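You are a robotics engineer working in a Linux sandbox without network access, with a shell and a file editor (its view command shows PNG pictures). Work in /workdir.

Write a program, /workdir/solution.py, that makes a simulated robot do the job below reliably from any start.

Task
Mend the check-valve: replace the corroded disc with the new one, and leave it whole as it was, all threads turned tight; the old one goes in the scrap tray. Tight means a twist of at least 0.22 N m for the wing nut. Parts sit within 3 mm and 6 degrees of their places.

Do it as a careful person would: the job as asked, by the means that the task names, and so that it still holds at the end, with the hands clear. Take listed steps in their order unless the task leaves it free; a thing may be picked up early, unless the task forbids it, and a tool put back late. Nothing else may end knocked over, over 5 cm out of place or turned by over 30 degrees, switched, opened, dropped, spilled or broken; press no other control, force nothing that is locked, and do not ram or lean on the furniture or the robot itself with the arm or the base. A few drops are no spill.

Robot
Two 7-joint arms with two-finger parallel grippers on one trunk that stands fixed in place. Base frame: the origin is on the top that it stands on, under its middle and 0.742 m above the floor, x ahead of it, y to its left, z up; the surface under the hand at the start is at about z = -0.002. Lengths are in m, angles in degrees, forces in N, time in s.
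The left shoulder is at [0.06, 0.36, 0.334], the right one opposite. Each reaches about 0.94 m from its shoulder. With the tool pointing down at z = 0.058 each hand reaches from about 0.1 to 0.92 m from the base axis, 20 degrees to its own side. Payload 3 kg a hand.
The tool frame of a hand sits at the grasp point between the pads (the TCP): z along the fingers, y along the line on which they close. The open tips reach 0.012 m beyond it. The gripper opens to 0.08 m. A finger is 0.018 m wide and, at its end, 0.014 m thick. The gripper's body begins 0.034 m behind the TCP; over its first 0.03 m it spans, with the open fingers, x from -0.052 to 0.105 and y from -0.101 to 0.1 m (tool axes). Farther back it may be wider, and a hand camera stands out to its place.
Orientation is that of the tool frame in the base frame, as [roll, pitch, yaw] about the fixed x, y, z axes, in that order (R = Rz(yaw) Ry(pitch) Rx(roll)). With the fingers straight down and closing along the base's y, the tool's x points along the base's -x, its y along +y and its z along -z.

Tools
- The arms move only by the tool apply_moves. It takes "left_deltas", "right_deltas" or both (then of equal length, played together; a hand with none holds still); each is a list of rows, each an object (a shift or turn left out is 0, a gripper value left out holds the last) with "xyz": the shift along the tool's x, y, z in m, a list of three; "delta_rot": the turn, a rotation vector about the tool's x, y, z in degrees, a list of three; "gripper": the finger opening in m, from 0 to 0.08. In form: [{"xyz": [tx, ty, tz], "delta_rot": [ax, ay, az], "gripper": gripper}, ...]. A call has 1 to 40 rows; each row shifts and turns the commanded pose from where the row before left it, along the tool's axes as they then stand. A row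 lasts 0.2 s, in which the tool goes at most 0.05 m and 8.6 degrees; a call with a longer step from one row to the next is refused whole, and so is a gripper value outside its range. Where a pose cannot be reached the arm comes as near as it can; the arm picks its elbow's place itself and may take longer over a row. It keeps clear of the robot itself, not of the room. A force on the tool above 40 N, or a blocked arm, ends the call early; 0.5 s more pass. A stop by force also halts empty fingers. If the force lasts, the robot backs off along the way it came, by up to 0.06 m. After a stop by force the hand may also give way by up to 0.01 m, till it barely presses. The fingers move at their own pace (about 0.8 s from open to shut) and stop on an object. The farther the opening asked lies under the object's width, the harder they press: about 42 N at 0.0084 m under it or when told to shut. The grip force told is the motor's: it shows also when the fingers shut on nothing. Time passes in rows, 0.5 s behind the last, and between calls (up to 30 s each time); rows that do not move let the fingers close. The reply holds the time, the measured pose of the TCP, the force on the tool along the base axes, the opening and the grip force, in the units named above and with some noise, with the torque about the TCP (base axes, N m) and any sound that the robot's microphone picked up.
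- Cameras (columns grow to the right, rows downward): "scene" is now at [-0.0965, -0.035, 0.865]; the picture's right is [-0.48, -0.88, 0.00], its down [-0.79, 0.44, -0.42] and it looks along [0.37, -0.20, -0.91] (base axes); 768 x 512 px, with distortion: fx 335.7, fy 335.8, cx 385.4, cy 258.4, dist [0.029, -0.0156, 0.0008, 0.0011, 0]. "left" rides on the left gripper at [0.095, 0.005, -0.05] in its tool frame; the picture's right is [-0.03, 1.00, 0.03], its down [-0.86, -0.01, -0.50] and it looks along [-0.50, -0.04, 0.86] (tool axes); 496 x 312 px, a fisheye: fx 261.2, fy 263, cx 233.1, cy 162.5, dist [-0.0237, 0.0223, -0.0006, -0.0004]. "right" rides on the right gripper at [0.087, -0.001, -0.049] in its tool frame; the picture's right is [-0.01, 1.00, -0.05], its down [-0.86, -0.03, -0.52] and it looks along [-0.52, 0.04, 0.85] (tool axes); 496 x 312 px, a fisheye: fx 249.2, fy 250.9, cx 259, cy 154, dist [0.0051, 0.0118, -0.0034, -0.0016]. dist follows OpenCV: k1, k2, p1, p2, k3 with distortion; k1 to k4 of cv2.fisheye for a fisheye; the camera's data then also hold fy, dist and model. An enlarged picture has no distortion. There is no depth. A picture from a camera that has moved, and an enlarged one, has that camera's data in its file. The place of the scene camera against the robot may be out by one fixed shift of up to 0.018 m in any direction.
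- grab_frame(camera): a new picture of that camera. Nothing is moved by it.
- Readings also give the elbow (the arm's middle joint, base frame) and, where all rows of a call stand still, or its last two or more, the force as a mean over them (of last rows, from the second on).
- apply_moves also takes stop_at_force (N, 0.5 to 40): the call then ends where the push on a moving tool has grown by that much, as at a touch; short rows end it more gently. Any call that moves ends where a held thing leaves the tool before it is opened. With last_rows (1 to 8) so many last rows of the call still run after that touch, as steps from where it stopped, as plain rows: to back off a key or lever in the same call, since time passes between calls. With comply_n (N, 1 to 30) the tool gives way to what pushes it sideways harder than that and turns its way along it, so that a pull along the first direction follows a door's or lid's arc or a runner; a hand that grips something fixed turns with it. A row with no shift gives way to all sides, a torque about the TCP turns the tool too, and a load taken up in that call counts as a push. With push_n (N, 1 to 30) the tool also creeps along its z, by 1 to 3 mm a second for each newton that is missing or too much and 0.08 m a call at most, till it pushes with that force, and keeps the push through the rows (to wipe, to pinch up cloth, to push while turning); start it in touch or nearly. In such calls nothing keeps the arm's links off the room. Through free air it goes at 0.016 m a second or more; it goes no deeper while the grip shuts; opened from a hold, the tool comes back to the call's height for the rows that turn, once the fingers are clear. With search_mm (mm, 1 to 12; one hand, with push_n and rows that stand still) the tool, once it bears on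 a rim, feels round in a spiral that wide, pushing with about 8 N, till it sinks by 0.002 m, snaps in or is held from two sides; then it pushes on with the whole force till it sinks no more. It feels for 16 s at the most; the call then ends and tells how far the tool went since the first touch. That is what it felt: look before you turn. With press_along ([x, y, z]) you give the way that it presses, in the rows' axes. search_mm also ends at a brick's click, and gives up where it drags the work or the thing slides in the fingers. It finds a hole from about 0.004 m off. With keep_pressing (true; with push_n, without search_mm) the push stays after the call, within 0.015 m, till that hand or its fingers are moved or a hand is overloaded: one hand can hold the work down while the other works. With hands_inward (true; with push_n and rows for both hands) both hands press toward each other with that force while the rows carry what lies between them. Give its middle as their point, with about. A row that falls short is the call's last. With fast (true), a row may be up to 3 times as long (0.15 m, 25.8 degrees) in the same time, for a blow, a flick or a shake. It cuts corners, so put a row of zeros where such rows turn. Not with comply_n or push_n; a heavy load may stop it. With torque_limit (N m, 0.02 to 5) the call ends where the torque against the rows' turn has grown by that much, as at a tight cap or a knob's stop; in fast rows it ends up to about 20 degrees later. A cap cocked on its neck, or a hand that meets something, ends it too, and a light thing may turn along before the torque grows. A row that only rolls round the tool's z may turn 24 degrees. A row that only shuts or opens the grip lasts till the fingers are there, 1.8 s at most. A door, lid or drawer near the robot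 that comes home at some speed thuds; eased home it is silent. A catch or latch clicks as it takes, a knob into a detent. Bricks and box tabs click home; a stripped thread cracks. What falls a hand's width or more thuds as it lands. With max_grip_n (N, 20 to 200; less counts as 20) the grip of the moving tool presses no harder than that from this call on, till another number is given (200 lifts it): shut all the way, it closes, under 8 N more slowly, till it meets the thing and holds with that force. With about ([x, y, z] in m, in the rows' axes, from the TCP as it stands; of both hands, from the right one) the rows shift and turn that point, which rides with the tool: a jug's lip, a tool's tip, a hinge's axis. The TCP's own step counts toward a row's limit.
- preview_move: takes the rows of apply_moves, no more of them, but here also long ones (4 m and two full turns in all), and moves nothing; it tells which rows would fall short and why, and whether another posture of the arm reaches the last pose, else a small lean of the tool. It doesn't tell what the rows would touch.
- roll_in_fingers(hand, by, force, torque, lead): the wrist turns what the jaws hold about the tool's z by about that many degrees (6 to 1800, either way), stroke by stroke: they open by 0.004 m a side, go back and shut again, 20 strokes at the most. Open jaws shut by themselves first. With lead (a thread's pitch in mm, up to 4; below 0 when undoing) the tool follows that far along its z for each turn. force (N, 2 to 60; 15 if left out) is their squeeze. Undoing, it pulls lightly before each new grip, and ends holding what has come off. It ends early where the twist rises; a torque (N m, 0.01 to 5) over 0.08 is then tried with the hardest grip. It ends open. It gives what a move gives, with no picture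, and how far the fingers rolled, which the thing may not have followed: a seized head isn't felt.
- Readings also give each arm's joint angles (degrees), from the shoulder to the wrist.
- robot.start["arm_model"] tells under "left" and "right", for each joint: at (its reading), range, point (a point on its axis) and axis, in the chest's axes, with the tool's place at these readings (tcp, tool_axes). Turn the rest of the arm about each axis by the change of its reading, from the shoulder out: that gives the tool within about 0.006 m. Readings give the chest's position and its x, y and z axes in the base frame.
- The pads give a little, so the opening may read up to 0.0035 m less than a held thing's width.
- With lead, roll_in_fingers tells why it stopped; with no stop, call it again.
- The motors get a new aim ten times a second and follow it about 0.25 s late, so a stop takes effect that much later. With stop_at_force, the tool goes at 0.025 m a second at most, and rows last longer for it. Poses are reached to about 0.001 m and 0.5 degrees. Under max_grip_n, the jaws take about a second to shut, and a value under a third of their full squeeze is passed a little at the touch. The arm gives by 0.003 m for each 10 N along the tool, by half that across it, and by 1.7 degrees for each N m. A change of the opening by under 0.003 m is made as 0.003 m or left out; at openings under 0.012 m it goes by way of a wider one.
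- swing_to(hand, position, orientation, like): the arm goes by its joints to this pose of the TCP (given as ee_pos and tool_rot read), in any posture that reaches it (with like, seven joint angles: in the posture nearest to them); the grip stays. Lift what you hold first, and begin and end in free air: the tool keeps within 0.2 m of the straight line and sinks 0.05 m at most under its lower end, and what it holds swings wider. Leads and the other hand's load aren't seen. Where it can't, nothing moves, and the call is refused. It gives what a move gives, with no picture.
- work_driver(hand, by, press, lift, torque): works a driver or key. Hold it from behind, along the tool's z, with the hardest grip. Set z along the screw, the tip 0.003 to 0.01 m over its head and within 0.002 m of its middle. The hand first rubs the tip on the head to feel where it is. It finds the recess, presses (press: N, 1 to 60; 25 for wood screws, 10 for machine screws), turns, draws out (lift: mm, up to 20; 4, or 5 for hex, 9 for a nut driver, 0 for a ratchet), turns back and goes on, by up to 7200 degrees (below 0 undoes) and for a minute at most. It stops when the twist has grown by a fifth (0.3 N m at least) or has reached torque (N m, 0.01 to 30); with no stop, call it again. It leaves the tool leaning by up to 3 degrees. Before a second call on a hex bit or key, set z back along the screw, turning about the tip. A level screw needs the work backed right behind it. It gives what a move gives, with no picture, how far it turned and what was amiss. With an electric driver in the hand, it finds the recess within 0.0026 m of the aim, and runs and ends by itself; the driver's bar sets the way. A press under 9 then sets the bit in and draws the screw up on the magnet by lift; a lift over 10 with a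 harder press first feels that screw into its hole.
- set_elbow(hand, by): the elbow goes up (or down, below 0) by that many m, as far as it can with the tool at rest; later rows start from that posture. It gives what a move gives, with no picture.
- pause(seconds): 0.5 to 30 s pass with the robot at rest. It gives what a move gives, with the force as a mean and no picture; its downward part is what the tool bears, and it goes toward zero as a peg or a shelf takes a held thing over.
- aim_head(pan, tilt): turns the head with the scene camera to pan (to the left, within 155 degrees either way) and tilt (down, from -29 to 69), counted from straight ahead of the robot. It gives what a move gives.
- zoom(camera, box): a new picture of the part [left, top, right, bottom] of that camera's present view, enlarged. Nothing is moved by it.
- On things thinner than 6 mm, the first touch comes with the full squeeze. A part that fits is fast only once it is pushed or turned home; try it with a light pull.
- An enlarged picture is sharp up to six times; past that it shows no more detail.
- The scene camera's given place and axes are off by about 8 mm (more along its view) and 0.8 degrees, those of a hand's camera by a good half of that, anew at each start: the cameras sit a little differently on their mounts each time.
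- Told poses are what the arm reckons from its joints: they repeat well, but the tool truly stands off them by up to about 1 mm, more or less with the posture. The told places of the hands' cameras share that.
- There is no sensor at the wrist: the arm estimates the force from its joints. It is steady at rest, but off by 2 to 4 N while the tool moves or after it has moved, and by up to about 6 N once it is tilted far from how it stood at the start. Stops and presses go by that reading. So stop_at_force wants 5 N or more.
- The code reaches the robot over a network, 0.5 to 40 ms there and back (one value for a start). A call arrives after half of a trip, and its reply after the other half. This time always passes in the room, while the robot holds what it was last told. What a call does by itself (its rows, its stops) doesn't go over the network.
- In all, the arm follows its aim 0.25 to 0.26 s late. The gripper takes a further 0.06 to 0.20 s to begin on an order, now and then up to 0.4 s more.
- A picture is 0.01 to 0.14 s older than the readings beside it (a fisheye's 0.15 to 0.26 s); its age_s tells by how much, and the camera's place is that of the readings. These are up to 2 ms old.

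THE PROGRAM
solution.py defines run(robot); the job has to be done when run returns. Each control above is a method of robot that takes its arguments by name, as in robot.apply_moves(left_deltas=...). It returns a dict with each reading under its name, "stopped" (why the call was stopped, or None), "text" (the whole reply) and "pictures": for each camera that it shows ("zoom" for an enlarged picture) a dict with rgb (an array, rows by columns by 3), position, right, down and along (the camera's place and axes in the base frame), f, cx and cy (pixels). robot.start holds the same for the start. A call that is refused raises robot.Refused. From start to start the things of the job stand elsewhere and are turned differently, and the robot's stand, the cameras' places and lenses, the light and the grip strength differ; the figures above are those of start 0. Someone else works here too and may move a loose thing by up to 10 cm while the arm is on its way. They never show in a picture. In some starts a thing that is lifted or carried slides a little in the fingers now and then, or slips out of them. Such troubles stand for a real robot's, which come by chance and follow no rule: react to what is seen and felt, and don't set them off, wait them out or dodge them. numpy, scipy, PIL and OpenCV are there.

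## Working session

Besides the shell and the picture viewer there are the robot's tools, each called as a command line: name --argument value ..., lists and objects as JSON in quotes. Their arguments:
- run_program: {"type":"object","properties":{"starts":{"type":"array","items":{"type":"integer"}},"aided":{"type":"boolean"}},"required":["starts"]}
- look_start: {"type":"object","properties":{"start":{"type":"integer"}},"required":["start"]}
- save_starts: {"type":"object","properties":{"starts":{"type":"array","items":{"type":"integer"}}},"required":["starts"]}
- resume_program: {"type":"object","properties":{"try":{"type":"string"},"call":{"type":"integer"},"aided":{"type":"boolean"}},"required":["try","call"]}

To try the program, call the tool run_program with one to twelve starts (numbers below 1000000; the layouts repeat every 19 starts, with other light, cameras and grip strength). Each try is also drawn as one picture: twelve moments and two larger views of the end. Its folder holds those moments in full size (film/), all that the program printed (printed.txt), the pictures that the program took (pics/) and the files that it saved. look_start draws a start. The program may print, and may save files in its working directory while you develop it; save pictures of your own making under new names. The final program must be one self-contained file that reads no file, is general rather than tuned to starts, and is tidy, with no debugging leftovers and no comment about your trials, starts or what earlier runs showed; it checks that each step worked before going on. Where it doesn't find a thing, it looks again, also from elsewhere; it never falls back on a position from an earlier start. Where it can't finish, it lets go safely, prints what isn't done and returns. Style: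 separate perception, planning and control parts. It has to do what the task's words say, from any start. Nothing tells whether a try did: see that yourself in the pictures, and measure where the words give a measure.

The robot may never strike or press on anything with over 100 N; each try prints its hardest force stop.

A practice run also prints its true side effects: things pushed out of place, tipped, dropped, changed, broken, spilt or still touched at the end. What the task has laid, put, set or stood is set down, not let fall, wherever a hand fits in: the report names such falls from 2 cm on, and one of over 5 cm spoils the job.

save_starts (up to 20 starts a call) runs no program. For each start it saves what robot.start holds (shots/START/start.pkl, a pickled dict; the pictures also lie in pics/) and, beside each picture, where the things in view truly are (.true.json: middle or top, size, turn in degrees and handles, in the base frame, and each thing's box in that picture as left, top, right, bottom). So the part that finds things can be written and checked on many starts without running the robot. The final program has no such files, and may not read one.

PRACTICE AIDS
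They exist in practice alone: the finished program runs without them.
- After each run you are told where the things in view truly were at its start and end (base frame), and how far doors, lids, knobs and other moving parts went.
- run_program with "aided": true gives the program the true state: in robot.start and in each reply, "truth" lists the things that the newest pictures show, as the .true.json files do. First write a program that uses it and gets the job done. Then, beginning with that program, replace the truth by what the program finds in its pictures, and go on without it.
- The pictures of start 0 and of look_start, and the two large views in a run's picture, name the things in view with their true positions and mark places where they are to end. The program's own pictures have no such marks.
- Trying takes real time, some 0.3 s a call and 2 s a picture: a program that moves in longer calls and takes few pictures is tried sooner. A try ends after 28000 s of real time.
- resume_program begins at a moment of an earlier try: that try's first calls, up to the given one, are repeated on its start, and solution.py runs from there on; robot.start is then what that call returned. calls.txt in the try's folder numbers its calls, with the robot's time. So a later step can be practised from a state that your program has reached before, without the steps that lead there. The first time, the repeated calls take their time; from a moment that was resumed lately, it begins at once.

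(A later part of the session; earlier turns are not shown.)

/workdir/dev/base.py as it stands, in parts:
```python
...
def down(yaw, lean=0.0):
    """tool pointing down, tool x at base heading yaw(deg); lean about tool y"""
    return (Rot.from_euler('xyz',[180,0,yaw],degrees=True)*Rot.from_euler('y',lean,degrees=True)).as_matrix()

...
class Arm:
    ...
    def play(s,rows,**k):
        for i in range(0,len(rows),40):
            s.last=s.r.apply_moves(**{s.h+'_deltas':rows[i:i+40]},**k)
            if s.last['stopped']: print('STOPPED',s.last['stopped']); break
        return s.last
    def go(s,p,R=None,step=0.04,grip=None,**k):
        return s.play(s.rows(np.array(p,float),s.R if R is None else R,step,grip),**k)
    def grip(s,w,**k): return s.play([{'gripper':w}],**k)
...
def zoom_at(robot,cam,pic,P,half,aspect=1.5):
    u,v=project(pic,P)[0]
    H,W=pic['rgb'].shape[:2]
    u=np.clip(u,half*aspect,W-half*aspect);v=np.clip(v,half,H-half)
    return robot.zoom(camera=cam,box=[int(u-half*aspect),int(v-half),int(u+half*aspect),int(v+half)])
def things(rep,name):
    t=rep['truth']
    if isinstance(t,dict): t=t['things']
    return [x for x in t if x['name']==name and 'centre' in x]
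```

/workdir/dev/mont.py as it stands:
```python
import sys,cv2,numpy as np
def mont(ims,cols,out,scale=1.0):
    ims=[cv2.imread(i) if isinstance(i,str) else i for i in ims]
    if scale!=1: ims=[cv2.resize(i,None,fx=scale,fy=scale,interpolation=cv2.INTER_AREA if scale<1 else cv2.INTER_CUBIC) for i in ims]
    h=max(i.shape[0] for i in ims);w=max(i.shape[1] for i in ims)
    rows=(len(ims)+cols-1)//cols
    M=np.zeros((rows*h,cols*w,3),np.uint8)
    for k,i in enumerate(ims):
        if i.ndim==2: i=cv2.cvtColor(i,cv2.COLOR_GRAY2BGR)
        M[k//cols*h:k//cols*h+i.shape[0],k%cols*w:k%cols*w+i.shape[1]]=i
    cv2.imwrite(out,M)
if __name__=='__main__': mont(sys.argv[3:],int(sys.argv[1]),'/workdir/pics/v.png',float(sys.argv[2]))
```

```bash
cd /workdir; cat > tab.py <<'E'
import pickle,json,sys,glob,os,numpy as np
def truth(s):
    seen={};
    for c in ['scene','right','left']:
        for t in json.load(open(f'/workdir/shots/{s}/pics/000_{c}.true.json'))['things']:
            if 'top' in t: continue
            l=seen.setdefault(t['name'],[])
            if all(x['centre']!=t['centre'] for x in l): l.append(t)
    return seen
if __name__=='__main__':
  for s in sorted((int(x) for x in os.listdir('shots')),key=lambda s:(s%19,s)):
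    T=truth(s); o=f'{s:3d}'
    for n in ['wing nut','new disc','scrap tray']:
        for t in T.get(n,[]):
            x,y,_=t['centre']; o+=f' |{n[0]} {x:.2f},{y:.2f} R{np.hypot(x-.06,y+.36):.2f} L{np.hypot(x-.06,y-.36):.2f}'
    print(o, T['valve bonnet'][0]['size'][0],T['valve bonnet'][0]['yaw'])
E
python3 tab.py
```

```text
  0 |w 0.26,-0.18 R0.27 L0.57 |w 0.26,-0.29 R0.21 L0.68 |n 0.19,-0.10 R0.29 L0.47 |s 0.23,-0.44 R0.19 L0.82 0.138 -91.0
 19 |w 0.26,-0.18 R0.27 L0.57 |w 0.26,-0.29 R0.21 L0.68 |n 0.19,-0.10 R0.29 L0.47 |s 0.23,-0.44 R0.19 L0.82 0.138 -91.0
 38 |w 0.26,-0.18 R0.27 L0.57 |w 0.26,-0.29 R0.21 L0.68 |n 0.19,-0.10 R0.29 L0.47 |s 0.23,-0.44 R0.19 L0.82 0.138 -91.0
  1 |w 0.36,-0.22 R0.33 L0.65 |w 0.34,-0.33 R0.29 L0.75 |n 0.44,-0.29 R0.39 L0.75 |s 0.28,-0.45 R0.23 L0.83 0.139 -97.0
 20 |w 0.36,-0.22 R0.33 L0.65 |w 0.34,-0.33 R0.29 L0.75 |n 0.44,-0.29 R0.39 L0.75 |s 0.28,-0.45 R0.23 L0.83 0.139 -97.0
  2 |w 0.31,-0.25 R0.28 L0.66 |w 0.32,-0.36 R0.26 L0.76 |n 0.36,-0.16 R0.36 L0.60 |s 0.30,-0.48 R0.27 L0.87 0.134 -87.0
 21 |w 0.31,-0.25 R0.28 L0.66 |w 0.32,-0.36 R0.26 L0.76 |n 0.36,-0.16 R0.36 L0.60 |s 0.30,-0.48 R0.27 L0.87 0.134 -87.0
  3 |w 0.32,-0.20 R0.30 L0.62 |w 0.32,-0.31 R0.27 L0.72 |n 0.39,-0.11 R0.41 L0.58 |s 0.27,-0.42 R0.22 L0.81 0.134 -88.0
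 22 |w 0.32,-0.20 R0.30 L0.62 |w 0.32,-0.31 R0.27 L0.72 |n 0.39,-0.11 R0.41 L0.58 |s 0.27,-0.42 R0.22 L0.81 0.134 -88.0
  4 |w 0.36,-0.29 R0.31 L0.72 |w 0.36,-0.41 R0.30 L0.82 |n 0.35,-0.17 R0.34 L0.61 |s 0.38,-0.57 R0.39 L0.98 0.135 -95.0
 23 |w 0.36,-0.29 R0.31 L0.72 |w 0.36,-0.41 R0.30 L0.82 |n 0.35,-0.17 R0.34 L0.61 |s 0.38,-0.57 R0.39 L0.98 0.135 -95.0
  5 |w 0.36,-0.21 R0.33 L0.64 |w 0.36,-0.32 R0.31 L0.74 |n 0.35,-0.10 R0.39 L0.54 |s 0.33,-0.48 R0.29 L0.88 0.136 -86.0
 24 |w 0.36,-0.21 R0.33 L0.64 |w 0.36,-0.32 R0.31 L0.74 |n 0.35,-0.10 R0.39 L0.54 |s 0.33,-0.48 R0.29 L0.88 0.136 -86.0
  6 |w 0.34,-0.18 R0.33 L0.61 |w 0.35,-0.29 R0.30 L0.72 |n 0.27,-0.07 R0.36 L0.48 |s 0.26,-0.45 R0.22 L0.83 0.135 -83.0
 25 |w 0.34,-0.18 R0.33 L0.61 |w 0.35,-0.29 R0.30 L0.72 |n 0.27,-0.07 R0.36 L0.48 |s 0.26,-0.45 R0.22 L0.83 0.135 -83.0
  7 |w 0.37,-0.14 R0.38 L0.59 |w 0.38,-0.26 R0.34 L0.70 |n 0.18,-0.20 R0.20 L0.57 |s 0.35,-0.44 R0.30 L0.85 0.139 -84.0
 26 |w 0.37,-0.14 R0.38 L0.59 |w 0.38,-0.26 R0.34 L0.70 |n 0.18,-0.20 R0.20 L0.57 |s 0.35,-0.44 R0.30 L0.85 0.139 -84.0
  8 |w 0.37,-0.14 R0.38 L0.59 |w 0.38,-0.25 R0.33 L0.69 |n 0.26,-0.15 R0.30 L0.55 |s 0.33,-0.42 R0.28 L0.82 0.134 -86.0
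 27 |w 0.37,-0.14 R0.38 L0.59 |w 0.38,-0.25 R0.33 L0.69 |n 0.26,-0.15 R0.30 L0.55 |s 0.33,-0.42 R0.28 L0.82 0.134 -86.0
  9 |w 0.40,-0.17 R0.39 L0.63 |w 0.41,-0.28 R0.36 L0.73 |n 0.41,-0.09 R0.44 L0.57 |s 0.36,-0.44 R0.31 L0.85 0.138 -85.0
 28 |w 0.40,-0.17 R0.39 L0.63 |w 0.41,-0.28 R0.36 L0.73 |n 0.41,-0.09 R0.44 L0.57 |s 0.36,-0.44 R0.31 L0.85 0.138 -85.0
 10 |w 0.35,-0.23 R0.32 L0.65 |w 0.34,-0.34 R0.28 L0.75 |n 0.24,-0.17 R0.26 L0.56 |s 0.25,-0.47 R0.22 L0.85 0.139 -95.0
 29 |w 0.35,-0.23 R0.32 L0.65 |w 0.34,-0.34 R0.28 L0.75 |n 0.24,-0.17 R0.26 L0.56 |s 0.25,-0.47 R0.22 L0.85 0.139 -95.0
 11 |w 0.36,-0.24 R0.32 L0.67 |w 0.35,-0.35 R0.29 L0.77 |n 0.48,-0.26 R0.44 L0.75 |s 0.36,-0.52 R0.34 L0.93 0.141 -96.0
 30 |w 0.36,-0.24 R0.32 L0.67 |w 0.35,-0.35 R0.29 L0.77 |n 0.48,-0.26 R0.44 L0.75 |s 0.36,-0.52 R0.34 L0.93 0.141 -96.0
 12 |w 0.35,-0.23 R0.32 L0.65 |w 0.36,-0.34 R0.30 L0.76 |n 0.17,-0.20 R0.19 L0.57 |s 0.26,-0.52 R0.25 L0.90 0.136 -85.0
 31 |w 0.35,-0.23 R0.32 L0.65 |w 0.36,-0.34 R0.30 L0.76 |n 0.17,-0.20 R0.19 L0.57 |s 0.26,-0.52 R0.25 L0.90 0.136 -85.0
 13 |w 0.39,-0.19 R0.37 L0.64 |w 0.39,-0.31 R0.33 L0.74 |n 0.24,-0.17 R0.26 L0.56 |s 0.36,-0.43 R0.31 L0.84 0.138 -90.0
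 32 |w 0.39,-0.19 R0.37 L0.64 |w 0.39,-0.31 R0.33 L0.74 |n 0.24,-0.17 R0.26 L0.56 |s 0.36,-0.43 R0.31 L0.84 0.138 -90.0
 14 |w 0.37,-0.18 R0.35 L0.63 |w 0.37,-0.29 R0.32 L0.72 |n 0.45,-0.18 R0.43 L0.67 |s 0.31,-0.41 R0.26 L0.82 0.132 -89.0
 33 |w 0.37,-0.18 R0.35 L0.63 |w 0.37,-0.29 R0.32 L0.72 |n 0.45,-0.18 R0.43 L0.67 |s 0.31,-0.41 R0.26 L0.82 0.132 -89.0
 15 |w 0.36,-0.14 R0.37 L0.59 |w 0.37,-0.26 R0.33 L0.69 |n 0.17,-0.07 R0.31 L0.45 |s 0.38,-0.44 R0.33 L0.86 0.137 -84.0
 34 |w 0.36,-0.14 R0.37 L0.59 |w 0.37,-0.26 R0.33 L0.69 |n 0.17,-0.07 R0.31 L0.45 |s 0.38,-0.44 R0.33 L0.86 0.137 -84.0
 16 |w 0.37,-0.27 R0.32 L0.70 |w 0.38,-0.39 R0.32 L0.81 |n 0.39,-0.12 R0.41 L0.58 |s 0.34,-0.52 R0.33 L0.92 0.141 -86.0
 35 |w 0.37,-0.27 R0.32 L0.70 |w 0.38,-0.39 R0.32 L0.81 |n 0.39,-0.12 R0.41 L0.58 |s 0.34,-0.52 R0.33 L0.92 0.141 -86.0
 17 |w 0.36,-0.21 R0.34 L0.65 |w 0.35,-0.32 R0.30 L0.74 |n 0.42,-0.28 R0.37 L0.74 |s 0.29,-0.43 R0.24 L0.82 0.131 -95.0
 36 |w 0.36,-0.21 R0.34 L0.65 |w 0.35,-0.32 R0.30 L0.74 |n 0.42,-0.28 R0.37 L0.74 |s 0.29,-0.43 R0.24 L0.82 0.131 -95.0
 18 |w 0.38,-0.13 R0.39 L0.58 |w 0.39,-0.24 R0.35 L0.69 |n 0.22,-0.05 R0.35 L0.44 |s 0.44,-0.35 R0.38 L0.80 0.142 -85.0
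 37 |w 0.38,-0.13 R0.39 L0.58 |w 0.39,-0.24 R0.35 L0.69 |n 0.22,-0.05 R0.35 L0.44 |s 0.44,-0.35 R0.38 L0.80 0.142 -85.0
```

```bash
cd /workdir; sed -i 's/,a.last\[.right_joint angles.\], \[l for/,[l for/; s/(.left_.,.right_.,/("left_","right_","right joints",/' solution.py; tail -12 solution.py | cut -c1-420
```

```text
    r=robot.grab_frame(camera='right'); pic=r['pictures']['right']
    zoom_at(robot,'right',pic,N,60)
    zoom_at(robot,'scene',st['pictures']['scene'],N,43)
    for k in range(8):
        for j in range(4):
            a.play([{'delta_rot':[0,0,-15]}]*2+[{'delta_rot':[0,0,-7.5],'xyz':[0,0,-0.00016]}]*2); a.show(f'turn{k}.{j}'); print('    ',nut(a.last,N),[l for l in a.last['text'].split('\n') if not l.startswith(("left_","right_","right joints",'chest','head','clock'))])
        p=a.p
        a.go(p+[0,0,0.002]); a.show('pull');print('    ',nut(a.last,N))
        if nut(a.last,N)[3][0]>foot+0.012: break
        a.go(p)
        a.grip(0.03)
        a.go(p+[0,0,0.025]); a.play([{'delta_rot':[0,0,22.5]}]*8); a.go([N[0],N[1],p[2]],down(yaw),step=0.01); a.grip(0); a.show('regrip');print('    ',nut(a.last,N))
```

run_program --starts '[13]' --aided true

```text
start 13: the program ran to its end; ended at 124 s after 97 calls; force stops 0; side effects: nv nut is still touched; picture: runs/006_start13/film.png
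truly, at the start (base frame, m): new disc middle [0.244, -0.171, 0.035], turned -103.0 degrees; valve bonnet middle [0.386, -0.25, 0.09], turned -90.0 degrees; wing nut middle [0.386, -0.194, 0.091], turned -90.0 degrees; wing nut middle [0.386, -0.307, 0.091], turned -90.0 degrees; scrap tray top [0.365, -0.427, 0.003], turned -96.0 degrees; scrap tray middle [0.365, -0.427, 0.014], turned -96.0 degrees; clamping nut middle [0.282, -0.665, 0.007], turned -67.0 degrees; clamping nut middle [0.219, -0.658, 0.007], turned -81.0 degrees; valve leaflet middle [0.633, -0.291, 0.129], turned -91.0 degrees; channel plate middle [0.356, -0.808, 0.015], turned -90.0 degrees; channel plate middle [0.443, -0.807, 0.014], turned -90.0 degrees; cap nut middle [0.402, 0.201, 0.029], turned -84.0 degrees; channel plate middle [0.268, -0.808, 0.015], turned -90.0 degrees
truly, at the end (base frame, m): new disc middle [0.244, -0.171, 0.035], turned -103.0 degrees; valve bonnet middle [0.386, -0.25, 0.09], turned -90.0 degrees; wing nut middle [0.386, -0.194, 0.091], turned -90.0 degrees; wing nut middle [0.386, -0.307, 0.096], turned -113.0 degrees; scrap tray top [0.365, -0.427, 0.003], turned -96.0 degrees; scrap tray middle [0.365, -0.427, 0.014], turned -96.0 degrees; valve leaflet middle [0.633, -0.291, 0.129], turned -91.0 degrees; cap nut middle [0.402, 0.201, 0.029], turned -84.0 degrees
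0, 0, [0.084, 0.106]) []
pull 88.6 [0.3859, -0.3074, 0.0963] [-179.9, 0.1, 90.8] F [-1.1, -1.2, -5.7] T [-0.03, 0.04, 0.21] w 0.0146 39.1 None
     ([0.386, -0.307, 0.095], -112.0, 0, [0.084, 0.106])
regrip 95.6 [0.3858, -0.3067, 0.0961] [179.6, 0.0, -89.6] F [-3.1, 0.9, 1.0] T [0.13, -0.04, 0.39] w 0.0146 39.0 None
     ([0.386, -0.307, 0.095], -112.0, 0, [0.084, 0.106])
turn6.0 96.9 [0.3855, -0.3068, 0.0962] [179.9, 0.5, -44.3] F [-3.1, 0.4, 1.9] T [-0.08, 0.18, 0.18] w 0.0146 38.7 None
     ([0.386, -0.307, 0.095], -67.0, 0, [0.084, 0.106]) []
turn6.1 98.2 [0.3854, -0.3071, 0.0964] [-179.9, 0.5, 0.5] F [-5.4, 0.8, 0.6] T [-0.33, -0.09, 0.33] w 0.0146 39.2 None
     ([0.386, -0.307, 0.095], -22.0, 0, [0.084, 0.106]) []
turn6.2 99.6 [0.3854, -0.3071, 0.0968] [-179.6, 0.3, 45.4] F [-4.6, -0.2, 1.3] T [0.1, -0.03, 0.15] w 0.0146 39.1 None
     ([0.386, -0.307, 0.095], 23.0, 0, [0.084, 0.106]) []
turn6.3 100.9 [0.3856, -0.3072, 0.097] [-179.6, -0.1, 90.3] F [-2.1, -2.2, 0.1] T [-0.08, 0.09, 0.16] w 0.0146 39.3 None
     ([0.386, -0.307, 0.095], 67.0, 0, [0.084, 0.107]) []
pull 101.6 [0.3856, -0.3072, 0.097] [-179.6, -0.1, 90.4] F [-1.1, -1.6, -6.0] T [-0.09, 0.08, 0.19] w 0.0146 39.0 None
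     ([0.386, -0.307, 0.095], 67.0, 0, [0.084, 0.107])
regrip 108.8 [0.3855, -0.3074, 0.0971] [-180.0, 0.1, -89.4] F [2.4, 1.1, 0.2] T [-0.11, 0.1, 0.26] w 0.0146 38.9 None
     ([0.386, -0.307, 0.095], 67.0, 0, [0.084, 0.106])
turn7.0 110.2 [0.3858, -0.3073, 0.0973] [179.9, 0.2, -44.5] F [0.7, 1.1, 1.3] T [-0.06, 0.18, 0.13] w 0.0146 38.7 None
     ([0.386, -0.307, 0.095], 112.0, 0, [0.084, 0.107]) []
turn7.1 112.3 [0.3861, -0.3069, 0.0974] [179.9, 0.2, 0.3] F [0.1, 1.2, 0.1] T [0.05, -0.02, 0.16] w 0.0146 38.6 None
     ([0.386, -0.307, 0.096], 157.0, 0, [0.084, 0.107]) []
turn7.2 113.6 [0.386, -0.3067, 0.0975] [-180.0, 0.3, 45.4] F [0.0, 1.0, -2.4] T [0.01, -0.22, 0.19] w 0.0146 39.7 None
     ([0.386, -0.307, 0.096], -158.0, 0, [0.085, 0.107]) []
turn7.3 114.9 [0.3857, -0.3066, 0.0977] [-179.9, 0.2, 90.3] F [-0.2, 2.1, -3.1] T [-0.2, -0.03, 0.23] w 0.0146 38.9 None
     ([0.386, -0.307, 0.096], -113.0, 0, [0.085, 0.107]) []
pull 115.7 [0.3857, -0.3066, 0.0977] [-179.9, 0.2, 90.2] F [0.9, 2.8, -9.7] T [-0.19, -0.05, 0.22] w 0.0146 39.4 None
     ([0.386, -0.307, 0.096], -113.0, 0, [0.085, 0.107])
regrip 124.0 [0.3855, -0.3061, 0.0975] [-180.0, -0.2, -89.6] F [0.8, 1.2, 1.3] T [-0.02, 0.15, 0.14] w 0.0146 38.8 None
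     ([0.386, -0.307, 0.096], -113.0, 0, [0.085, 0.107])
```

```bash
cd /workdir; sed -n '20,62p' runs/006_start13/printed.txt | paste - - | cut -c1-200; cd runs/006_start13/pics;  python3 /workdir/dev/mont.py 3 1 008_right.png 009_zoom.png 010_zoom.png
```

```text
right joints allow a turn about the tool's z of: [240.0, -170.0]	chest position: [0.0001, 0.0001, 0.334]
chest axes: [[1.0, 0.0, 0.0], [0.0, 1.0, 0.0], [0.0, 0.0, 1.0]]	head pan, tilt: [-32.0, 60.9]
 5.8 [0.386, -0.3071, 0.0933] [179.9, 0.0, -90.3] F [0.4, 0.4, 1.1] T [0.05, 0.09, 0.07] w 0.0302 0.1 None	 6.6 [0.3859, -0.3073, 0.0934] [179.9, 0.0, -90.3] F [0.2, 0.7, 1.1] T [-0.01, 0.08, 0.05] w 
gripped 7.5 [0.3855, -0.3076, 0.0933] [-179.9, 0.4, -89.8] F [-1.7, -0.5, 0.8] T [0.15, 0.02, 0.12] w 0.0156 38.2 None	turn0.0 9.7 [0.3858, -0.3075, 0.0934] [-179.7, 0.0, -44.9] F [-0.2, 1.2, -1.5] T 
     ([0.386, -0.307, 0.091], -67.0, 0, [0.08, 0.102]) []	turn0.1 11.0 [0.386, -0.3072, 0.0935] [-179.9, -0.3, -0.2] F [0.9, 0.1, -3.0] T [0.11, 0.02, 0.1] w 0.0146 39.1 None
     ([0.386, -0.307, 0.091], -22.0, 0, [0.08, 0.103]) []	turn0.2 12.6 [0.3859, -0.3065, 0.0936] [-179.9, -0.3, 44.9] F [2.6, 1.7, -5.6] T [0.0, -0.01, -0.08] w 0.0146 38.9 None
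     ([0.386, -0.307, 0.092], 23.0, 0, [0.08, 0.103]) []	turn0.3 14.4 [0.3857, -0.3072, 0.095] [179.6, -0.1, 90.1] F [-1.1, 1.4, 0.0] T [-0.15, 0.06, 0.06] w 0.0146 39.1 None
     ([0.386, -0.307, 0.092], 67.0, 0, [0.081, 0.103]) []	pull 15.1 [0.3857, -0.3072, 0.095] [179.7, -0.2, 90.1] F [2.0, 2.1, -6.5] T [-0.21, 0.01, 0.15] w 0.0146 38.7 None
     ([0.386, -0.307, 0.092], 67.0, 0, [0.081, 0.103])	regrip 23.1 [0.3856, -0.3069, 0.0945] [179.6, 0.2, -89.7] F [-1.5, 0.9, 0.0] T [-0.17, 0.07, 0.07] w 0.0146 39.1 None
     ([0.386, -0.307, 0.092], 67.0, 0, [0.081, 0.103])	turn1.0 25.2 [0.3855, -0.3069, 0.0946] [-180.0, 0.3, -44.6] F [0.1, 1.3, 0.8] T [-0.08, -0.03, 0.05] w 0.0146 39.1 None
     ([0.386, -0.307, 0.092], 112.0, 0, [0.081, 0.103]) []	turn1.1 26.5 [0.3855, -0.307, 0.0948] [180.0, 0.1, 0.4] F [-0.1, -0.4, -2.5] T [0.07, 0.06, 0.19] w 0.0146 39.3 None
     ([0.386, -0.307, 0.092], 157.0, 0, [0.081, 0.103]) []	turn1.2 27.8 [0.3855, -0.3071, 0.095] [-179.8, -0.2, 45.6] F [0.1, 1.3, -2.6] T [-0.11, -0.05, 0.25] w 0.0146 38.4 None
     ([0.386, -0.307, 0.092], -158.0, 0, [0.081, 0.103]) []	turn1.3 29.2 [0.3856, -0.3074, 0.0953] [-179.8, -0.3, 90.6] F [-0.3, 1.9, -3.5] T [-0.13, -0.1, -0.06] w 0.0146 39.0 None
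     ([0.386, -0.307, 0.092], -113.0, 0, [0.081, 0.103]) []	pull 29.9 [0.3856, -0.3074, 0.0953] [-179.8, -0.3, 90.6] F [1.3, 2.8, -9.2] T [-0.19, -0.11, 0.01] w 0.0146 38.5 None
     ([0.386, -0.307, 0.092], -113.0, 0, [0.081, 0.103])	regrip 38.1 [0.3855, -0.3077, 0.0943] [-179.9, 0.2, -89.8] F [-0.4, 0.8, 0.2] T [0.05, -0.02, 0.08] w 0.0146 39.1 None
     ([0.386, -0.307, 0.092], -113.0, 0, [0.081, 0.103])	turn2.0 40.2 [0.386, -0.3075, 0.0945] [-180.0, 0.2, -44.5] F [1.1, 2.1, -1.8] T [-0.12, -0.07, 0.09] w 0.0146 39.4 None
     ([0.386, -0.307, 0.092], -67.0, 0, [0.081, 0.104]) []	turn2.1 41.5 [0.3863, -0.3071, 0.0948] [-179.8, 0.2, 0.3] F [1.4, 2.9, -2.5] T [-0.14, 0.04, 0.19] w 0.0146 39.2 None
     ([0.386, -0.307, 0.093], -23.0, 0, [0.081, 0.104]) []	turn2.2 42.9 [0.3861, -0.3066, 0.095] [-179.8, -0.1, 45.4] F [1.9, 5.3, -2.7] T [-0.1, -0.27, 0.09] w 0.0146 38.8 None
     ([0.386, -0.307, 0.093], 22.0, 0, [0.082, 0.104]) []	turn2.3 44.2 [0.3855, -0.3062, 0.0952] [180.0, -0.3, 90.5] F [-0.7, 5.5, -2.8] T [-0.07, -0.12, 0.08] w 0.0146 39.0 None
     ([0.386, -0.307, 0.093], 68.0, 0, [0.082, 0.104]) []	pull 44.9 [0.3855, -0.3062, 0.0952] [-179.9, -0.3, 90.5] F [0.6, 6.3, -8.4] T [-0.05, -0.16, 0.09] w 0.0146 39.1 None
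     ([0.386, -0.307, 0.093], 68.0, 0, [0.082, 0.104])	regrip 53.6 [0.3857, -0.3077, 0.0945] [-179.9, -0.2, -89.4] F [-2.3, -2.1, -2.2] T [0.06, -0.05, 0.26] w 0.0146 38.9 None
     ([0.386, -0.307, 0.093], 68.0, 0, [0.082, 0.104])	
```

View /workdir/pics/v.png

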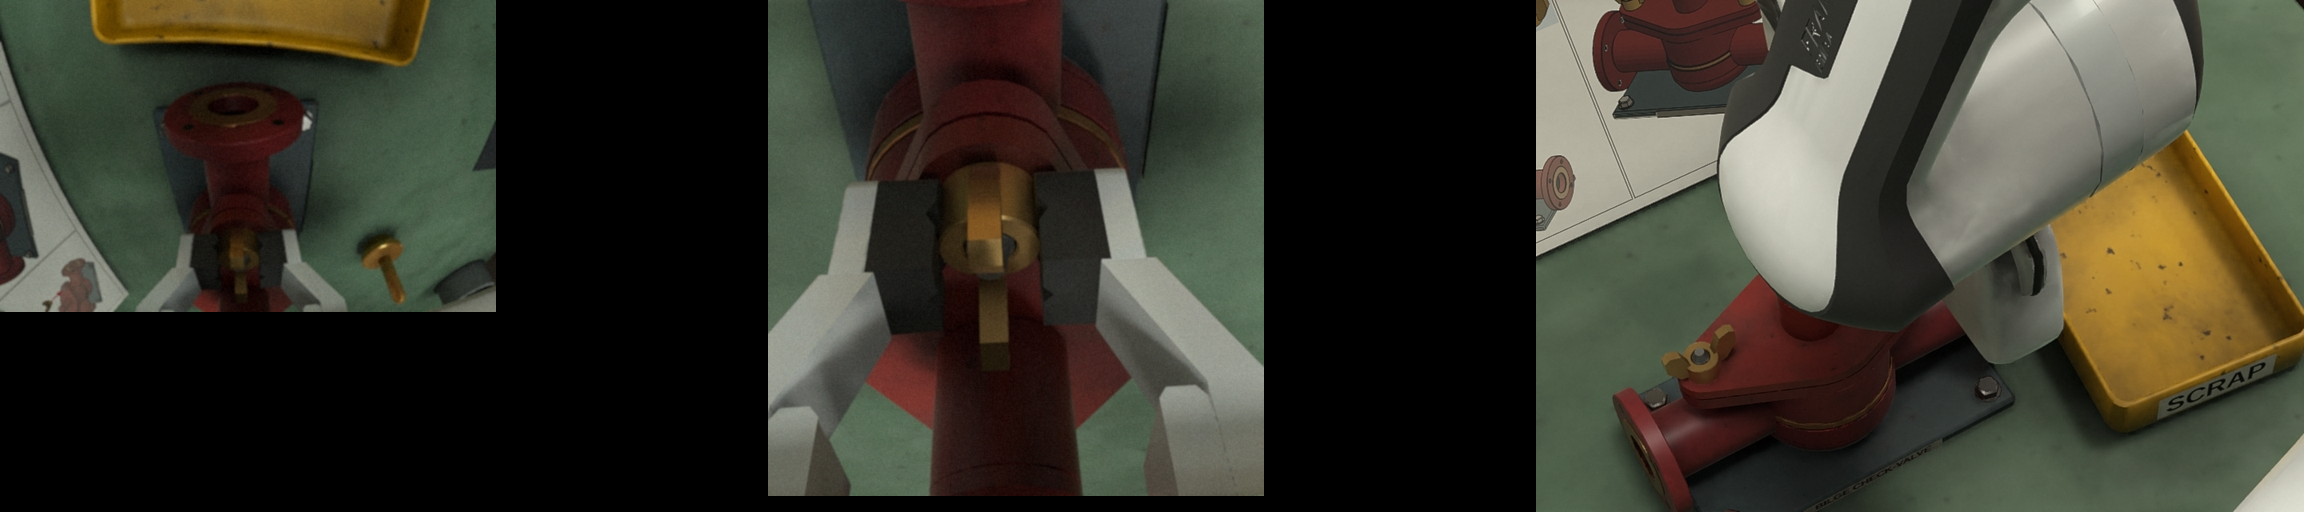

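```bash
cd /workdir; cat >> dev/base.py <<'E'
def nut(rep,P):
    n=min(things(rep,'wing nut'),key=lambda t:np.linalg.norm(np.array(t['centre'])-P)); return n['centre'],n['yaw'],n['tilt'],n['foot_top_z']
def extra(rep): return [l for l in rep['text'].split('\n') if not l.startswith(("left_","right_","right joints","left joints",'chest','head','clock'))]
def sh(a,tag):
    l=a.last;h=a.h
    print(tag,l[h+'_ee_pos'],l[h+'_tool_rot'][2],'F',l[h+'_ft_force'],'T',l[h+'_torque'][2],'w',l[h+'_gripper_width'],*nut(l,a.p),*extra(l))
E
cat dev/base.py > solution.py; cat >> solution.py <<'E'
def run(robot):
    st=robot.start
    a=Arm(robot)
    N=np.array([0.386,-0.307,0.096]); yaw=-90
    sh(a,'start')
    a.play([{'xyz':[0,0,-0.002]}]); sh(a,'pull')
    a.play([{}]*2); sh(a,'zero')
    a.play([{'xyz':[0,0,0.0001]}]); sh(a,'tiny')
    a.play([{'xyz':[0,0,0.0019]}]); sh(a,'back')
    for k in range(12):
        a.play([{'delta_rot':[0,0,-22.5]}]*4+[{'xyz':[0,0,-0.0006]}]+[{'delta_rot':[0,0,-22.5]}]*4); sh(a,f'turn{k}')
        p=a.p
        a.play([{'xyz':[0,0,-0.002]}]); sh(a,'pull')
        if a.p[2]>p[2]+0.001: break
        a.play([{'xyz':[0,0,0.002]}])
        a.grip(0.03)
        a.go(p+[0,0,0.025]); a.play([{'delta_rot':[0,0,22.5]}]*8); a.go([N[0],N[1],p[2]],down(yaw),step=0.01); a.grip(0); sh(a,'regrip')
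    a.go(a.p+[0,0,0.015],step=0.005); sh(a,'up')
    r=robot.grab_frame(camera='right'); pic=r['pictures']['right']
    zoom_at(robot,'right',pic,N,60)
E
```

```text
(no output)
```

resume_program --try "006_start13" --call 97 --aided true

```text
start 13: the program ran to its end; ended at 151 s after 25 calls; force stops 0; side effects: nv nut is still touched; picture: runs/007_start13/film.png
truly, at the start (base frame, m): new disc middle [0.244, -0.171, 0.035], turned -103.0 degrees; valve bonnet middle [0.386, -0.25, 0.09], turned -90.0 degrees; wing nut middle [0.386, -0.194, 0.091], turned -90.0 degrees; wing nut middle [0.386, -0.307, 0.091], turned -90.0 degrees; scrap tray top [0.365, -0.427, 0.003], turned -96.0 degrees; scrap tray middle [0.365, -0.427, 0.014], turned -96.0 degrees; clamping nut middle [0.282, -0.665, 0.007], turned -67.0 degrees; clamping nut middle [0.219, -0.658, 0.007], turned -81.0 degrees; valve leaflet middle [0.633, -0.291, 0.129], turned -91.0 degrees; channel plate middle [0.356, -0.808, 0.015], turned -90.0 degrees; channel plate middle [0.443, -0.807, 0.014], turned -90.0 degrees; cap nut middle [0.402, 0.201, 0.029], turned -84.0 degrees; channel plate middle [0.268, -0.808, 0.015], turned -90.0 degrees
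truly, at the end (base frame, m): new disc middle [0.244, -0.171, 0.035], turned -103.0 degrees; valve bonnet middle [0.386, -0.25, 0.09], turned -90.0 degrees; wing nut middle [0.386, -0.194, 0.091], turned -90.0 degrees; wing nut middle [0.386, -0.307, 0.115], turned 67.0 degrees; scrap tray top [0.365, -0.427, 0.003], turned -96.0 degrees; scrap tray middle [0.365, -0.427, 0.014], turned -96.0 degrees; valve leaflet middle [0.633, -0.291, 0.129], turned -91.0 degrees; clamping nut middle [0.282, -0.665, 0.007], turned -67.0 degrees; cap nut middle [0.402, 0.201, 0.029], turned -84.0 degrees
start [0.3855, -0.3062, 0.0975] -89.6 F [0.8, 1.2, 1.3] T 0.14 w 0.0146 [0.386, -0.307, 0.096] -113.0 0 [0.085, 0.107]
pull [0.3855, -0.3062, 0.0975] -89.6 F [-1.1, 3.2, -4.1] T 0.15 w 0.0146 [0.386, -0.307, 0.096] -113.0 0 [0.085, 0.107]
zero [0.3855, -0.3062, 0.0975] -89.6 F [-1.1, 3.3, -4.1] T 0.14 w 0.0146 [0.386, -0.307, 0.096] -113.0 0 [0.085, 0.107]
tiny [0.3855, -0.3062, 0.0975] -89.6 F [-1.1, 3.2, -4.3] T 0.13 w 0.0146 [0.386, -0.307, 0.096] -113.0 0 [0.085, 0.107]
back [0.3855, -0.3062, 0.0975] -89.6 F [-2.4, 2.3, 1.6] T 0.13 w 0.0146 [0.386, -0.307, 0.096] -113.0 0 [0.085, 0.107]
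turn0 [0.3855, -0.3077, 0.0979] 90.3 F [-1.4, -1.3, 2.3] T 0.19 w 0.0146 [0.386, -0.307, 0.097] 67.0 0 [0.085, 0.108]
pull [0.3855, -0.3077, 0.0979] 90.3 F [-0.8, -0.4, -3.8] T 0.16 w 0.0146 [0.386, -0.307, 0.097] 67.0 0 [0.085, 0.108]
regrip [0.3857, -0.3072, 0.0974] -89.6 F [-1.3, 1.2, 1.4] T 0.15 w 0.0146 [0.386, -0.307, 0.097] 67.0 0 [0.085, 0.108]
turn1 [0.3856, -0.307, 0.098] 90.4 F [-0.1, 1.8, 0.6] T 0.21 w 0.0146 [0.386, -0.307, 0.097] -113.0 0 [0.086, 0.108]
pull [0.3856, -0.307, 0.098] 90.3 F [0.8, 2.7, -6.2] T 0.22 w 0.0146 [0.386, -0.307, 0.097] -113.0 0 [0.086, 0.108]
regrip [0.3856, -0.3069, 0.0975] -89.7 F [-1.5, 1.3, 0.9] T 0.18 w 0.0146 [0.386, -0.307, 0.097] -113.0 0 [0.086, 0.108]
turn2 [0.3854, -0.3071, 0.0988] 90.5 F [0.1, 1.9, -0.1] T 0.32 w 0.0146 [0.386, -0.307, 0.098] 67.0 0 [0.087, 0.11]
pull [0.3855, -0.307, 0.1006] 90.3 F [-0.3, 1.5, -0.5] T 0.01 w 0.0146 [0.386, -0.307, 0.1] 67.0 0 [0.089, 0.112]
up [0.3857, -0.3074, 0.1156] 90.3 F [0.7, 0.6, -0.4] T -0.03 w 0.0146 [0.386, -0.307, 0.115] 67.0 0 [0.104, 0.126]
```

```bash
cd /workdir; cat dev/base.py > solution.py; cat >> solution.py <<'E'
def run(robot):
    st=robot.start
    a=Arm(robot)
    N=np.array([0.3857,-0.307,0.096]); yaw=90
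    sh(a,'start')
    a.go([N[0],N[1],0.106],step=0.005); sh(a,'over')
    a.play([{}]*5,push_n=5); sh(a,'push')
    a.play([{}]*2); sh(a,'zero')
    for k in range(14):
        a.play([{'delta_rot':[0,0,15]}]*12,push_n=4,torque_limit=0.3); sh(a,f'turn{k}')
        if a.last['stopped']: print(a.last['stopped']); break
        p=a.p
        if k<3:
            a.play([{'xyz':[0,0,-0.003]}]); sh(a,'pull')
            a.play([{'xyz':[0,0,0.003]}])
        a.grip(0.03)
        a.go(p+[0,0,0.025]); a.play([{'delta_rot':[0,0,-22.5]}]*8); a.go([N[0],N[1],p[2]],down(yaw),step=0.01); a.grip(0)
    a.play([{}]*3); sh(a,'zero')
    for k in range(16):
        a.play([{'delta_rot':[0,0,2.5]}]*2+[{}]*2); sh(a,'step')
E
```

```text
(no output)
```

resume_program --try "007_start13" --call 122 --aided true

```text
start 13: the program ran to its end; ended at 200 s after 37 calls; force stops 0; side effects: nv nut is still touched; picture: runs/008_start13/film.png
truly, at the start (base frame, m): new disc middle [0.244, -0.171, 0.035], turned -103.0 degrees; valve bonnet middle [0.386, -0.25, 0.09], turned -90.0 degrees; wing nut middle [0.386, -0.194, 0.091], turned -90.0 degrees; wing nut middle [0.386, -0.307, 0.091], turned -90.0 degrees; scrap tray top [0.365, -0.427, 0.003], turned -96.0 degrees; scrap tray middle [0.365, -0.427, 0.014], turned -96.0 degrees; clamping nut middle [0.282, -0.665, 0.007], turned -67.0 degrees; clamping nut middle [0.219, -0.658, 0.007], turned -81.0 degrees; valve leaflet middle [0.633, -0.291, 0.129], turned -91.0 degrees; channel plate middle [0.356, -0.808, 0.015], turned -90.0 degrees; channel plate middle [0.443, -0.807, 0.014], turned -90.0 degrees; cap nut middle [0.402, 0.201, 0.029], turned -84.0 degrees; channel plate middle [0.268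, -0.808, 0.015], turned -90.0 degrees
truly, at the end (base frame, m): new disc middle [0.244, -0.171, 0.035], turned -103.0 degrees; valve bonnet middle [0.386, -0.25, 0.09], turned -90.0 degrees; wing nut middle [0.386, -0.194, 0.091], turned -90.0 degrees; wing nut middle [0.386, -0.307, 0.096], turned -66.0 degrees; scrap tray top [0.365, -0.427, 0.003], turned -96.0 degrees; scrap tray middle [0.365, -0.427, 0.014], turned -96.0 degrees; valve leaflet middle [0.633, -0.291, 0.129], turned -91.0 degrees; clamping nut middle [0.282, -0.665, 0.007], turned -67.0 degrees; cap nut middle [0.402, 0.201, 0.029], turned -84.0 degrees
1] -90.1 F [3.9, 6.5, -6.8] T 0.21 w 0.0146 [0.386, -0.307, 0.096] 68.0 0 [0.085, 0.108]
STOPPED stopped in row 5 (right hand): the torque grew by the amount asked; the commanded pose is now the measured one
turn2 [0.385, -0.3072, 0.0969] 35.4 F [0.4, 0.8, 1.2] T 0.31 w 0.0146 [0.386, -0.307, 0.096] 14.0 0 [0.085, 0.107] stopped in row 5 (right hand): the torque grew by the amount asked; the commanded pose is now the measured one
stopped in row 5 (right hand): the torque grew by the amount asked; the commanded pose is now the measured one
zero [0.385, -0.3072, 0.0969] 35.4 F [0.0, 1.0, 0.9] T 0.33 w 0.0146 [0.386, -0.307, 0.096] 14.0 0 [0.085, 0.107]
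step [0.385, -0.3072, 0.0969] 30.5 F [0.3, 1.5, -0.1] T 0.1 w 0.0146 [0.386, -0.307, 0.096] 9.0 0 [0.085, 0.107]
step [0.385, -0.3071, 0.0969] 25.5 F [0.4, 1.9, 0.7] T 0.16 w 0.0146 [0.386, -0.307, 0.096] 4.0 0 [0.085, 0.107]
step [0.385, -0.3071, 0.0969] 20.3 F [0.5, 1.4, 0.6] T 0.08 w 0.0146 [0.386, -0.307, 0.096] -1.0 0 [0.085, 0.107]
step [0.385, -0.3071, 0.0968] 15.5 F [-0.7, 0.5, 0.2] T 0.17 w 0.0146 [0.386, -0.307, 0.096] -6.0 0 [0.085, 0.107]
step [0.385, -0.307, 0.0968] 10.3 F [-0.1, 0.6, 0.3] T 0.06 w 0.0146 [0.386, -0.307, 0.096] -11.0 0 [0.085, 0.107]
step [0.385, -0.307, 0.0968] 5.3 F [-0.8, 1.1, 0.1] T 0.31 w 0.0146 [0.386, -0.307, 0.096] -16.0 0 [0.085, 0.107]
step [0.385, -0.307, 0.0968] 0.4 F [-0.3, 1.2, 0.8] T 0.24 w 0.0146 [0.386, -0.307, 0.096] -21.0 0 [0.085, 0.107]
step [0.385, -0.307, 0.0968] -4.7 F [-0.2, 1.5, 1.4] T 0.21 w 0.0146 [0.386, -0.307, 0.096] -26.0 0 [0.085, 0.107]
step [0.385, -0.3069, 0.0968] -9.8 F [0.1, 1.7, 0.6] T 0.1 w 0.0146 [0.386, -0.307, 0.096] -31.0 0 [0.085, 0.107]
step [0.385, -0.3069, 0.0967] -14.5 F [0.1, 1.8, 0.7] T 0.2 w 0.0146 [0.386, -0.307, 0.096] -36.0 0 [0.085, 0.107]
step [0.385, -0.3069, 0.0967] -19.5 F [-0.1, 1.6, 0.1] T 0.35 w 0.0146 [0.386, -0.307, 0.096] -41.0 0 [0.085, 0.107]
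step [0.385, -0.3068, 0.0967] -24.5 F [0.3, 1.7, 0.6] T 0.2 w 0.0146 [0.386, -0.307, 0.096] -46.0 0 [0.085, 0.107]
step [0.385, -0.3068, 0.0967] -29.6 F [-0.1, 1.3, 1.3] T 0.09 w 0.0146 [0.386, -0.307, 0.096] -51.0 0 [0.085, 0.107]
step [0.385, -0.3068, 0.0967] -34.4 F [-0.2, 1.3, 0.7] T 0.11 w 0.0146 [0.386, -0.307, 0.096] -56.0 0 [0.085, 0.107]
step [0.385, -0.3068, 0.0967] -39.6 F [0.0, 1.1, 0.8] T 0.34 w 0.0146 [0.386, -0.307, 0.096] -61.0 0 [0.085, 0.107]
step [0.3855, -0.3068, 0.0966] -44.6 F [0.1, 1.8, 0.9] T 0.17 w 0.0146 [0.386, -0.307, 0.096] -66.0 0 [0.085, 0.107]
```

```bash
cd /workdir; head -8 runs/008_start13/printed.txt | cut -c1-300; cat dev/base.py > solution.py; cat >> solution.py <<'E'
def run(robot):
    st=robot.start
    a=Arm(robot)
    N=np.array([0.3857,-0.307,0.096]); yaw=90
    a.play([{'delta_rot':[0,0,15]}]*3)
    for k in range(14):
        p=a.p
        a.grip(0.03)
        a.go(p+[0,0,0.025]); a.play([{'delta_rot':[0,0,-22.5]}]*8); a.go([N[0],N[1],p[2]],down(yaw),step=0.01); a.grip(0)
        if k==7: break
        a.play([{'delta_rot':[0,0,7.5],'xyz':[0,0,0.000625/24]}]*24,torque_limit=0.6); sh(a,f'turn{k}')
        if a.last['stopped']: break
    a.play([{'delta_rot':[0,0,7.5],'xyz':[0,0,0.000625/24]}]*10,torque_limit=0.6); sh(a,f'turn{k}')
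    for k in range(36):
        l=a.play([{'delta_rot':[0,0,2]}]*2+[{}]*2); print(l['right_tool_rot'][2],l['right_torque'][2],l['right_gripper_width'],l['right_grip_force'],nut(l,a.p)[1],nut(l,a.p)[3],*extra(l))
E
```

```text
start [0.3859, -0.3075, 0.1156] 90.3 F [0.5, 0.7, -0.4] T -0.05 w 0.0146 [0.386, -0.307, 0.115] 67.0 0 [0.104, 0.126] 2.42 times; it has an f, cx and cy of its own
over [0.3858, -0.3067, 0.1058] 90.3 F [0.3, 1.6, 0.1] T 0.07 w 0.0146 [0.386, -0.306, 0.106] 67.0 0 [0.094, 0.117]
push [0.3854, -0.3068, 0.0995] 90.3 F [0.6, 1.2, 0.8] T 0.28 w 0.0146 [0.386, -0.306, 0.099] 67.0 0 [0.088, 0.11]
zero [0.3854, -0.3068, 0.0996] 90.3 F [0.6, 0.9, 0.8] T 0.28 w 0.0146 [0.386, -0.306, 0.099] 67.0 0 [0.088, 0.111]
turn0 [0.3856, -0.3072, 0.0975] -89.8 F [1.3, -2.4, 2.1] T 0.21 w 0.0146 [0.386, -0.307, 0.097] -112.0 0 [0.086, 0.108]
pull [0.3856, -0.3071, 0.0976] -89.9 F [0.2, -1.0, -7.4] T 0.15 w 0.0146 [0.386, -0.307, 0.097] -112.0 0 [0.086, 0.108]
turn1 [0.3857, -0.3068, 0.097] -90.3 F [0.8, 3.4, 3.0] T 0.23 w 0.0146 [0.386, -0.307, 0.096] 68.0 0 [0.085, 0.108]
pull [0.3857, -0.3067, 0.0971] -90.1 F [3.9, 6.5, -6.8] T 0.21 w 0.0146 [0.386, -0.307, 0.096] 68.0 0 [0.085, 0.108]
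```

resume_program --try "008_start13" --call 159 --aided true

```text
start 13: the program ran to its end; ended at 345 s after 85 calls; force stops 0; side effects: nv nut is still touched; picture: runs/009_start13/film.png
truly, at the start (base frame, m): new disc middle [0.244, -0.171, 0.035], turned -103.0 degrees; valve bonnet middle [0.386, -0.25, 0.09], turned -90.0 degrees; wing nut middle [0.386, -0.194, 0.091], turned -90.0 degrees; wing nut middle [0.386, -0.307, 0.091], turned -90.0 degrees; scrap tray top [0.365, -0.427, 0.003], turned -96.0 degrees; scrap tray middle [0.365, -0.427, 0.014], turned -96.0 degrees; clamping nut middle [0.282, -0.665, 0.007], turned -67.0 degrees; clamping nut middle [0.219, -0.658, 0.007], turned -81.0 degrees; valve leaflet middle [0.633, -0.291, 0.129], turned -91.0 degrees; channel plate middle [0.356, -0.808, 0.015], turned -90.0 degrees; channel plate middle [0.443, -0.807, 0.014], turned -90.0 degrees; cap nut middle [0.402, 0.201, 0.029], turned -84.0 degrees; channel plate middle [0.268, -0.808, 0.015], turned -90.0 degrees
truly, at the end (base frame, m): new disc middle [0.244, -0.171, 0.035], turned -103.0 degrees; valve bonnet middle [0.386, -0.25, 0.09], turned -90.0 degrees; wing nut middle [0.386, -0.194, 0.091], turned -90.0 degrees; wing nut middle [0.386, -0.307, 0.091], turned -94.0 degrees; scrap tray top [0.365, -0.427, 0.003], turned -96.0 degrees; scrap tray middle [0.365, -0.427, 0.014], turned -96.0 degrees; valve leaflet middle [0.633, -0.291, 0.129], turned -91.0 degrees; cap nut middle [0.402, 0.201, 0.029], turned -84.0 degrees
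turn0 [0.3856, -0.3065, 0.0961] -90.1 F [0.9, 2.6, 0.3] T 0.17 w 0.0146 [0.386, -0.307, 0.095] 68.0 0 [0.084, 0.106]
turn1 [0.3855, -0.307, 0.0963] -90.5 F [-1.8, -0.3, 0.4] T 0.18 w 0.0146 [0.386, -0.307, 0.095] -112.0 0 [0.083, 0.106]
turn2 [0.3856, -0.306, 0.0959] -90.2 F [-0.1, 4.6, 0.2] T 0.15 w 0.0146 [0.386, -0.307, 0.094] 68.0 0 [0.083, 0.105]
turn3 [0.3857, -0.3063, 0.0954] -90.7 F [-0.3, 6.8, -0.3] T 0.15 w 0.0146 [0.386, -0.307, 0.093] -113.0 0 [0.082, 0.105]
turn4 [0.3857, -0.3068, 0.0948] -90.5 F [-4.1, 1.4, 1.4] T 0.12 w 0.0146 [0.386, -0.307, 0.093] 67.0 0 [0.082, 0.104]
turn5 [0.3855, -0.3068, 0.0941] -90.6 F [-2.3, 2.8, 1.2] T 0.07 w 0.0146 [0.386, -0.307, 0.092] -113.0 0 [0.081, 0.103]
turn6 [0.3856, -0.3062, 0.0938] -90.6 F [-0.1, 6.3, 0.7] T 0.2 w 0.0146 [0.386, -0.307, 0.092] 67.0 0 [0.08, 0.103]
turn7 [0.3852, -0.307, 0.0945] 14.9 F [-3.6, 1.8, 1.5] T 0.18 w 0.0146 [0.386, -0.307, 0.091] -7.0 0 [0.08, 0.102]
10.4 0.07 0.0146 39.0 -12.0 [0.08, 0.102]
6.8 0.06 0.0146 39.4 -16.0 [0.08, 0.102]
2.5 0.05 0.0146 39.1 -20.0 [0.08, 0.102]
-1.5 0.13 0.0146 39.0 -24.0 [0.08, 0.102]
-5.6 0.19 0.0146 38.6 -28.0 [0.08, 0.102]
-9.1 0.11 0.0146 39.1 -31.0 [0.08, 0.102]
-13.4 0.07 0.0146 39.7 -36.0 [0.08, 0.102]
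-17.4 0.2 0.0146 39.1 -40.0 [0.08, 0.102]
-21.4 0.13 0.0146 39.0 -44.0 [0.08, 0.102]
-25.3 0.11 0.0146 39.2 -47.0 [0.08, 0.102]
-29.0 0.3 0.0146 39.0 -50.0 [0.08, 0.102]
-32.9 0.31 0.0146 38.4 -53.0 [0.08, 0.102]
-37.1 0.27 0.0148 39.3 -57.0 [0.08, 0.102]
-40.8 0.36 0.0148 38.5 -60.0 [0.08, 0.102]
-44.9 0.5 0.0148 39.1 -62.0 [0.08, 0.102]
-48.9 0.34 0.0151 38.5 -62.0 [0.08, 0.102]
-52.9 0.26 0.0153 39.4 -62.0 [0.08, 0.102]
-57.1 0.21 0.0153 38.8 -62.0 [0.08, 0.102]
-61.2 0.22 0.0156 38.6 -62.0 [0.08, 0.102]
-65.0 -0.19 0.0156 39.2 -62.0 [0.08, 0.102]
-69.5 0.11 0.0153 38.9 -62.0 [0.08, 0.102]
-73.3 0.13 0.0151 39.4 -62.0 [0.08, 0.102]
-77.6 -0.12 0.0148 39.1 -62.0 [0.08, 0.102]
-81.4 -0.01 0.0148 38.9 -62.0 [0.08, 0.102]
-85.0 0.23 0.0146 38.6 -62.0 [0.08, 0.102]
-88.9 0.27 0.0148 38.9 -62.0 [0.08, 0.102]
-92.6 0.41 0.0148 39.6 -63.0 [0.08, 0.102]
-96.6 0.33 0.0148 39.1 -67.0 [0.08, 0.102]
-100.7 0.24 0.0151 39.1 -70.0 [0.08, 0.102]
-104.4 0.52 0.0151 39.2 -73.0 [0.08, 0.102]
-108.4 0.64 0.0153 39.2 -77.0 [0.08, 0.102]
-112.2 0.56 0.0153 38.9 -80.0 [0.08, 0.102]
-116.1 0.56 0.0153 39.0 -84.0 [0.08, 0.102]
-120.0 0.9 0.0156 39.3 -87.0 [0.08, 0.102]
-124.0 0.86 0.0156 38.4 -91.0 [0.08, 0.102]
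-127.8 1.07 0.0156 38.9 -94.0 [0.08, 0.102]
```

```bash
cd /workdir; cat dev/base.py > solution.py; cat >> solution.py <<'E'
def run(robot):
    a=Arm(robot)
    print(robot.start['right_joint angles'])
    out=[]
    for k in range(20):
        l=a.play([{'delta_rot':[0,0,2]}]*2+[{}]*2); out.append((l['right_tool_rot'][2],l['right_torque'][2],l['right_gripper_width'],l['right_grip_force'],nut(l,a.p)[1],nut(l,a.p)[3],*extra(l)))
        if 'reach' in l['text']: break
    a.grip(0.045)
    n=len(out)+24
    a.play([{'delta_rot':[0,0,-4]}]*n)
    for k in range(n):
        l=a.play([{'delta_rot':[0,0,2]}]*2+[{}]*2); print(l['right_tool_rot'][2],l['right_torque'][2], out[k-24] if k>=24 else '')
E
```

```text
(no output)
```

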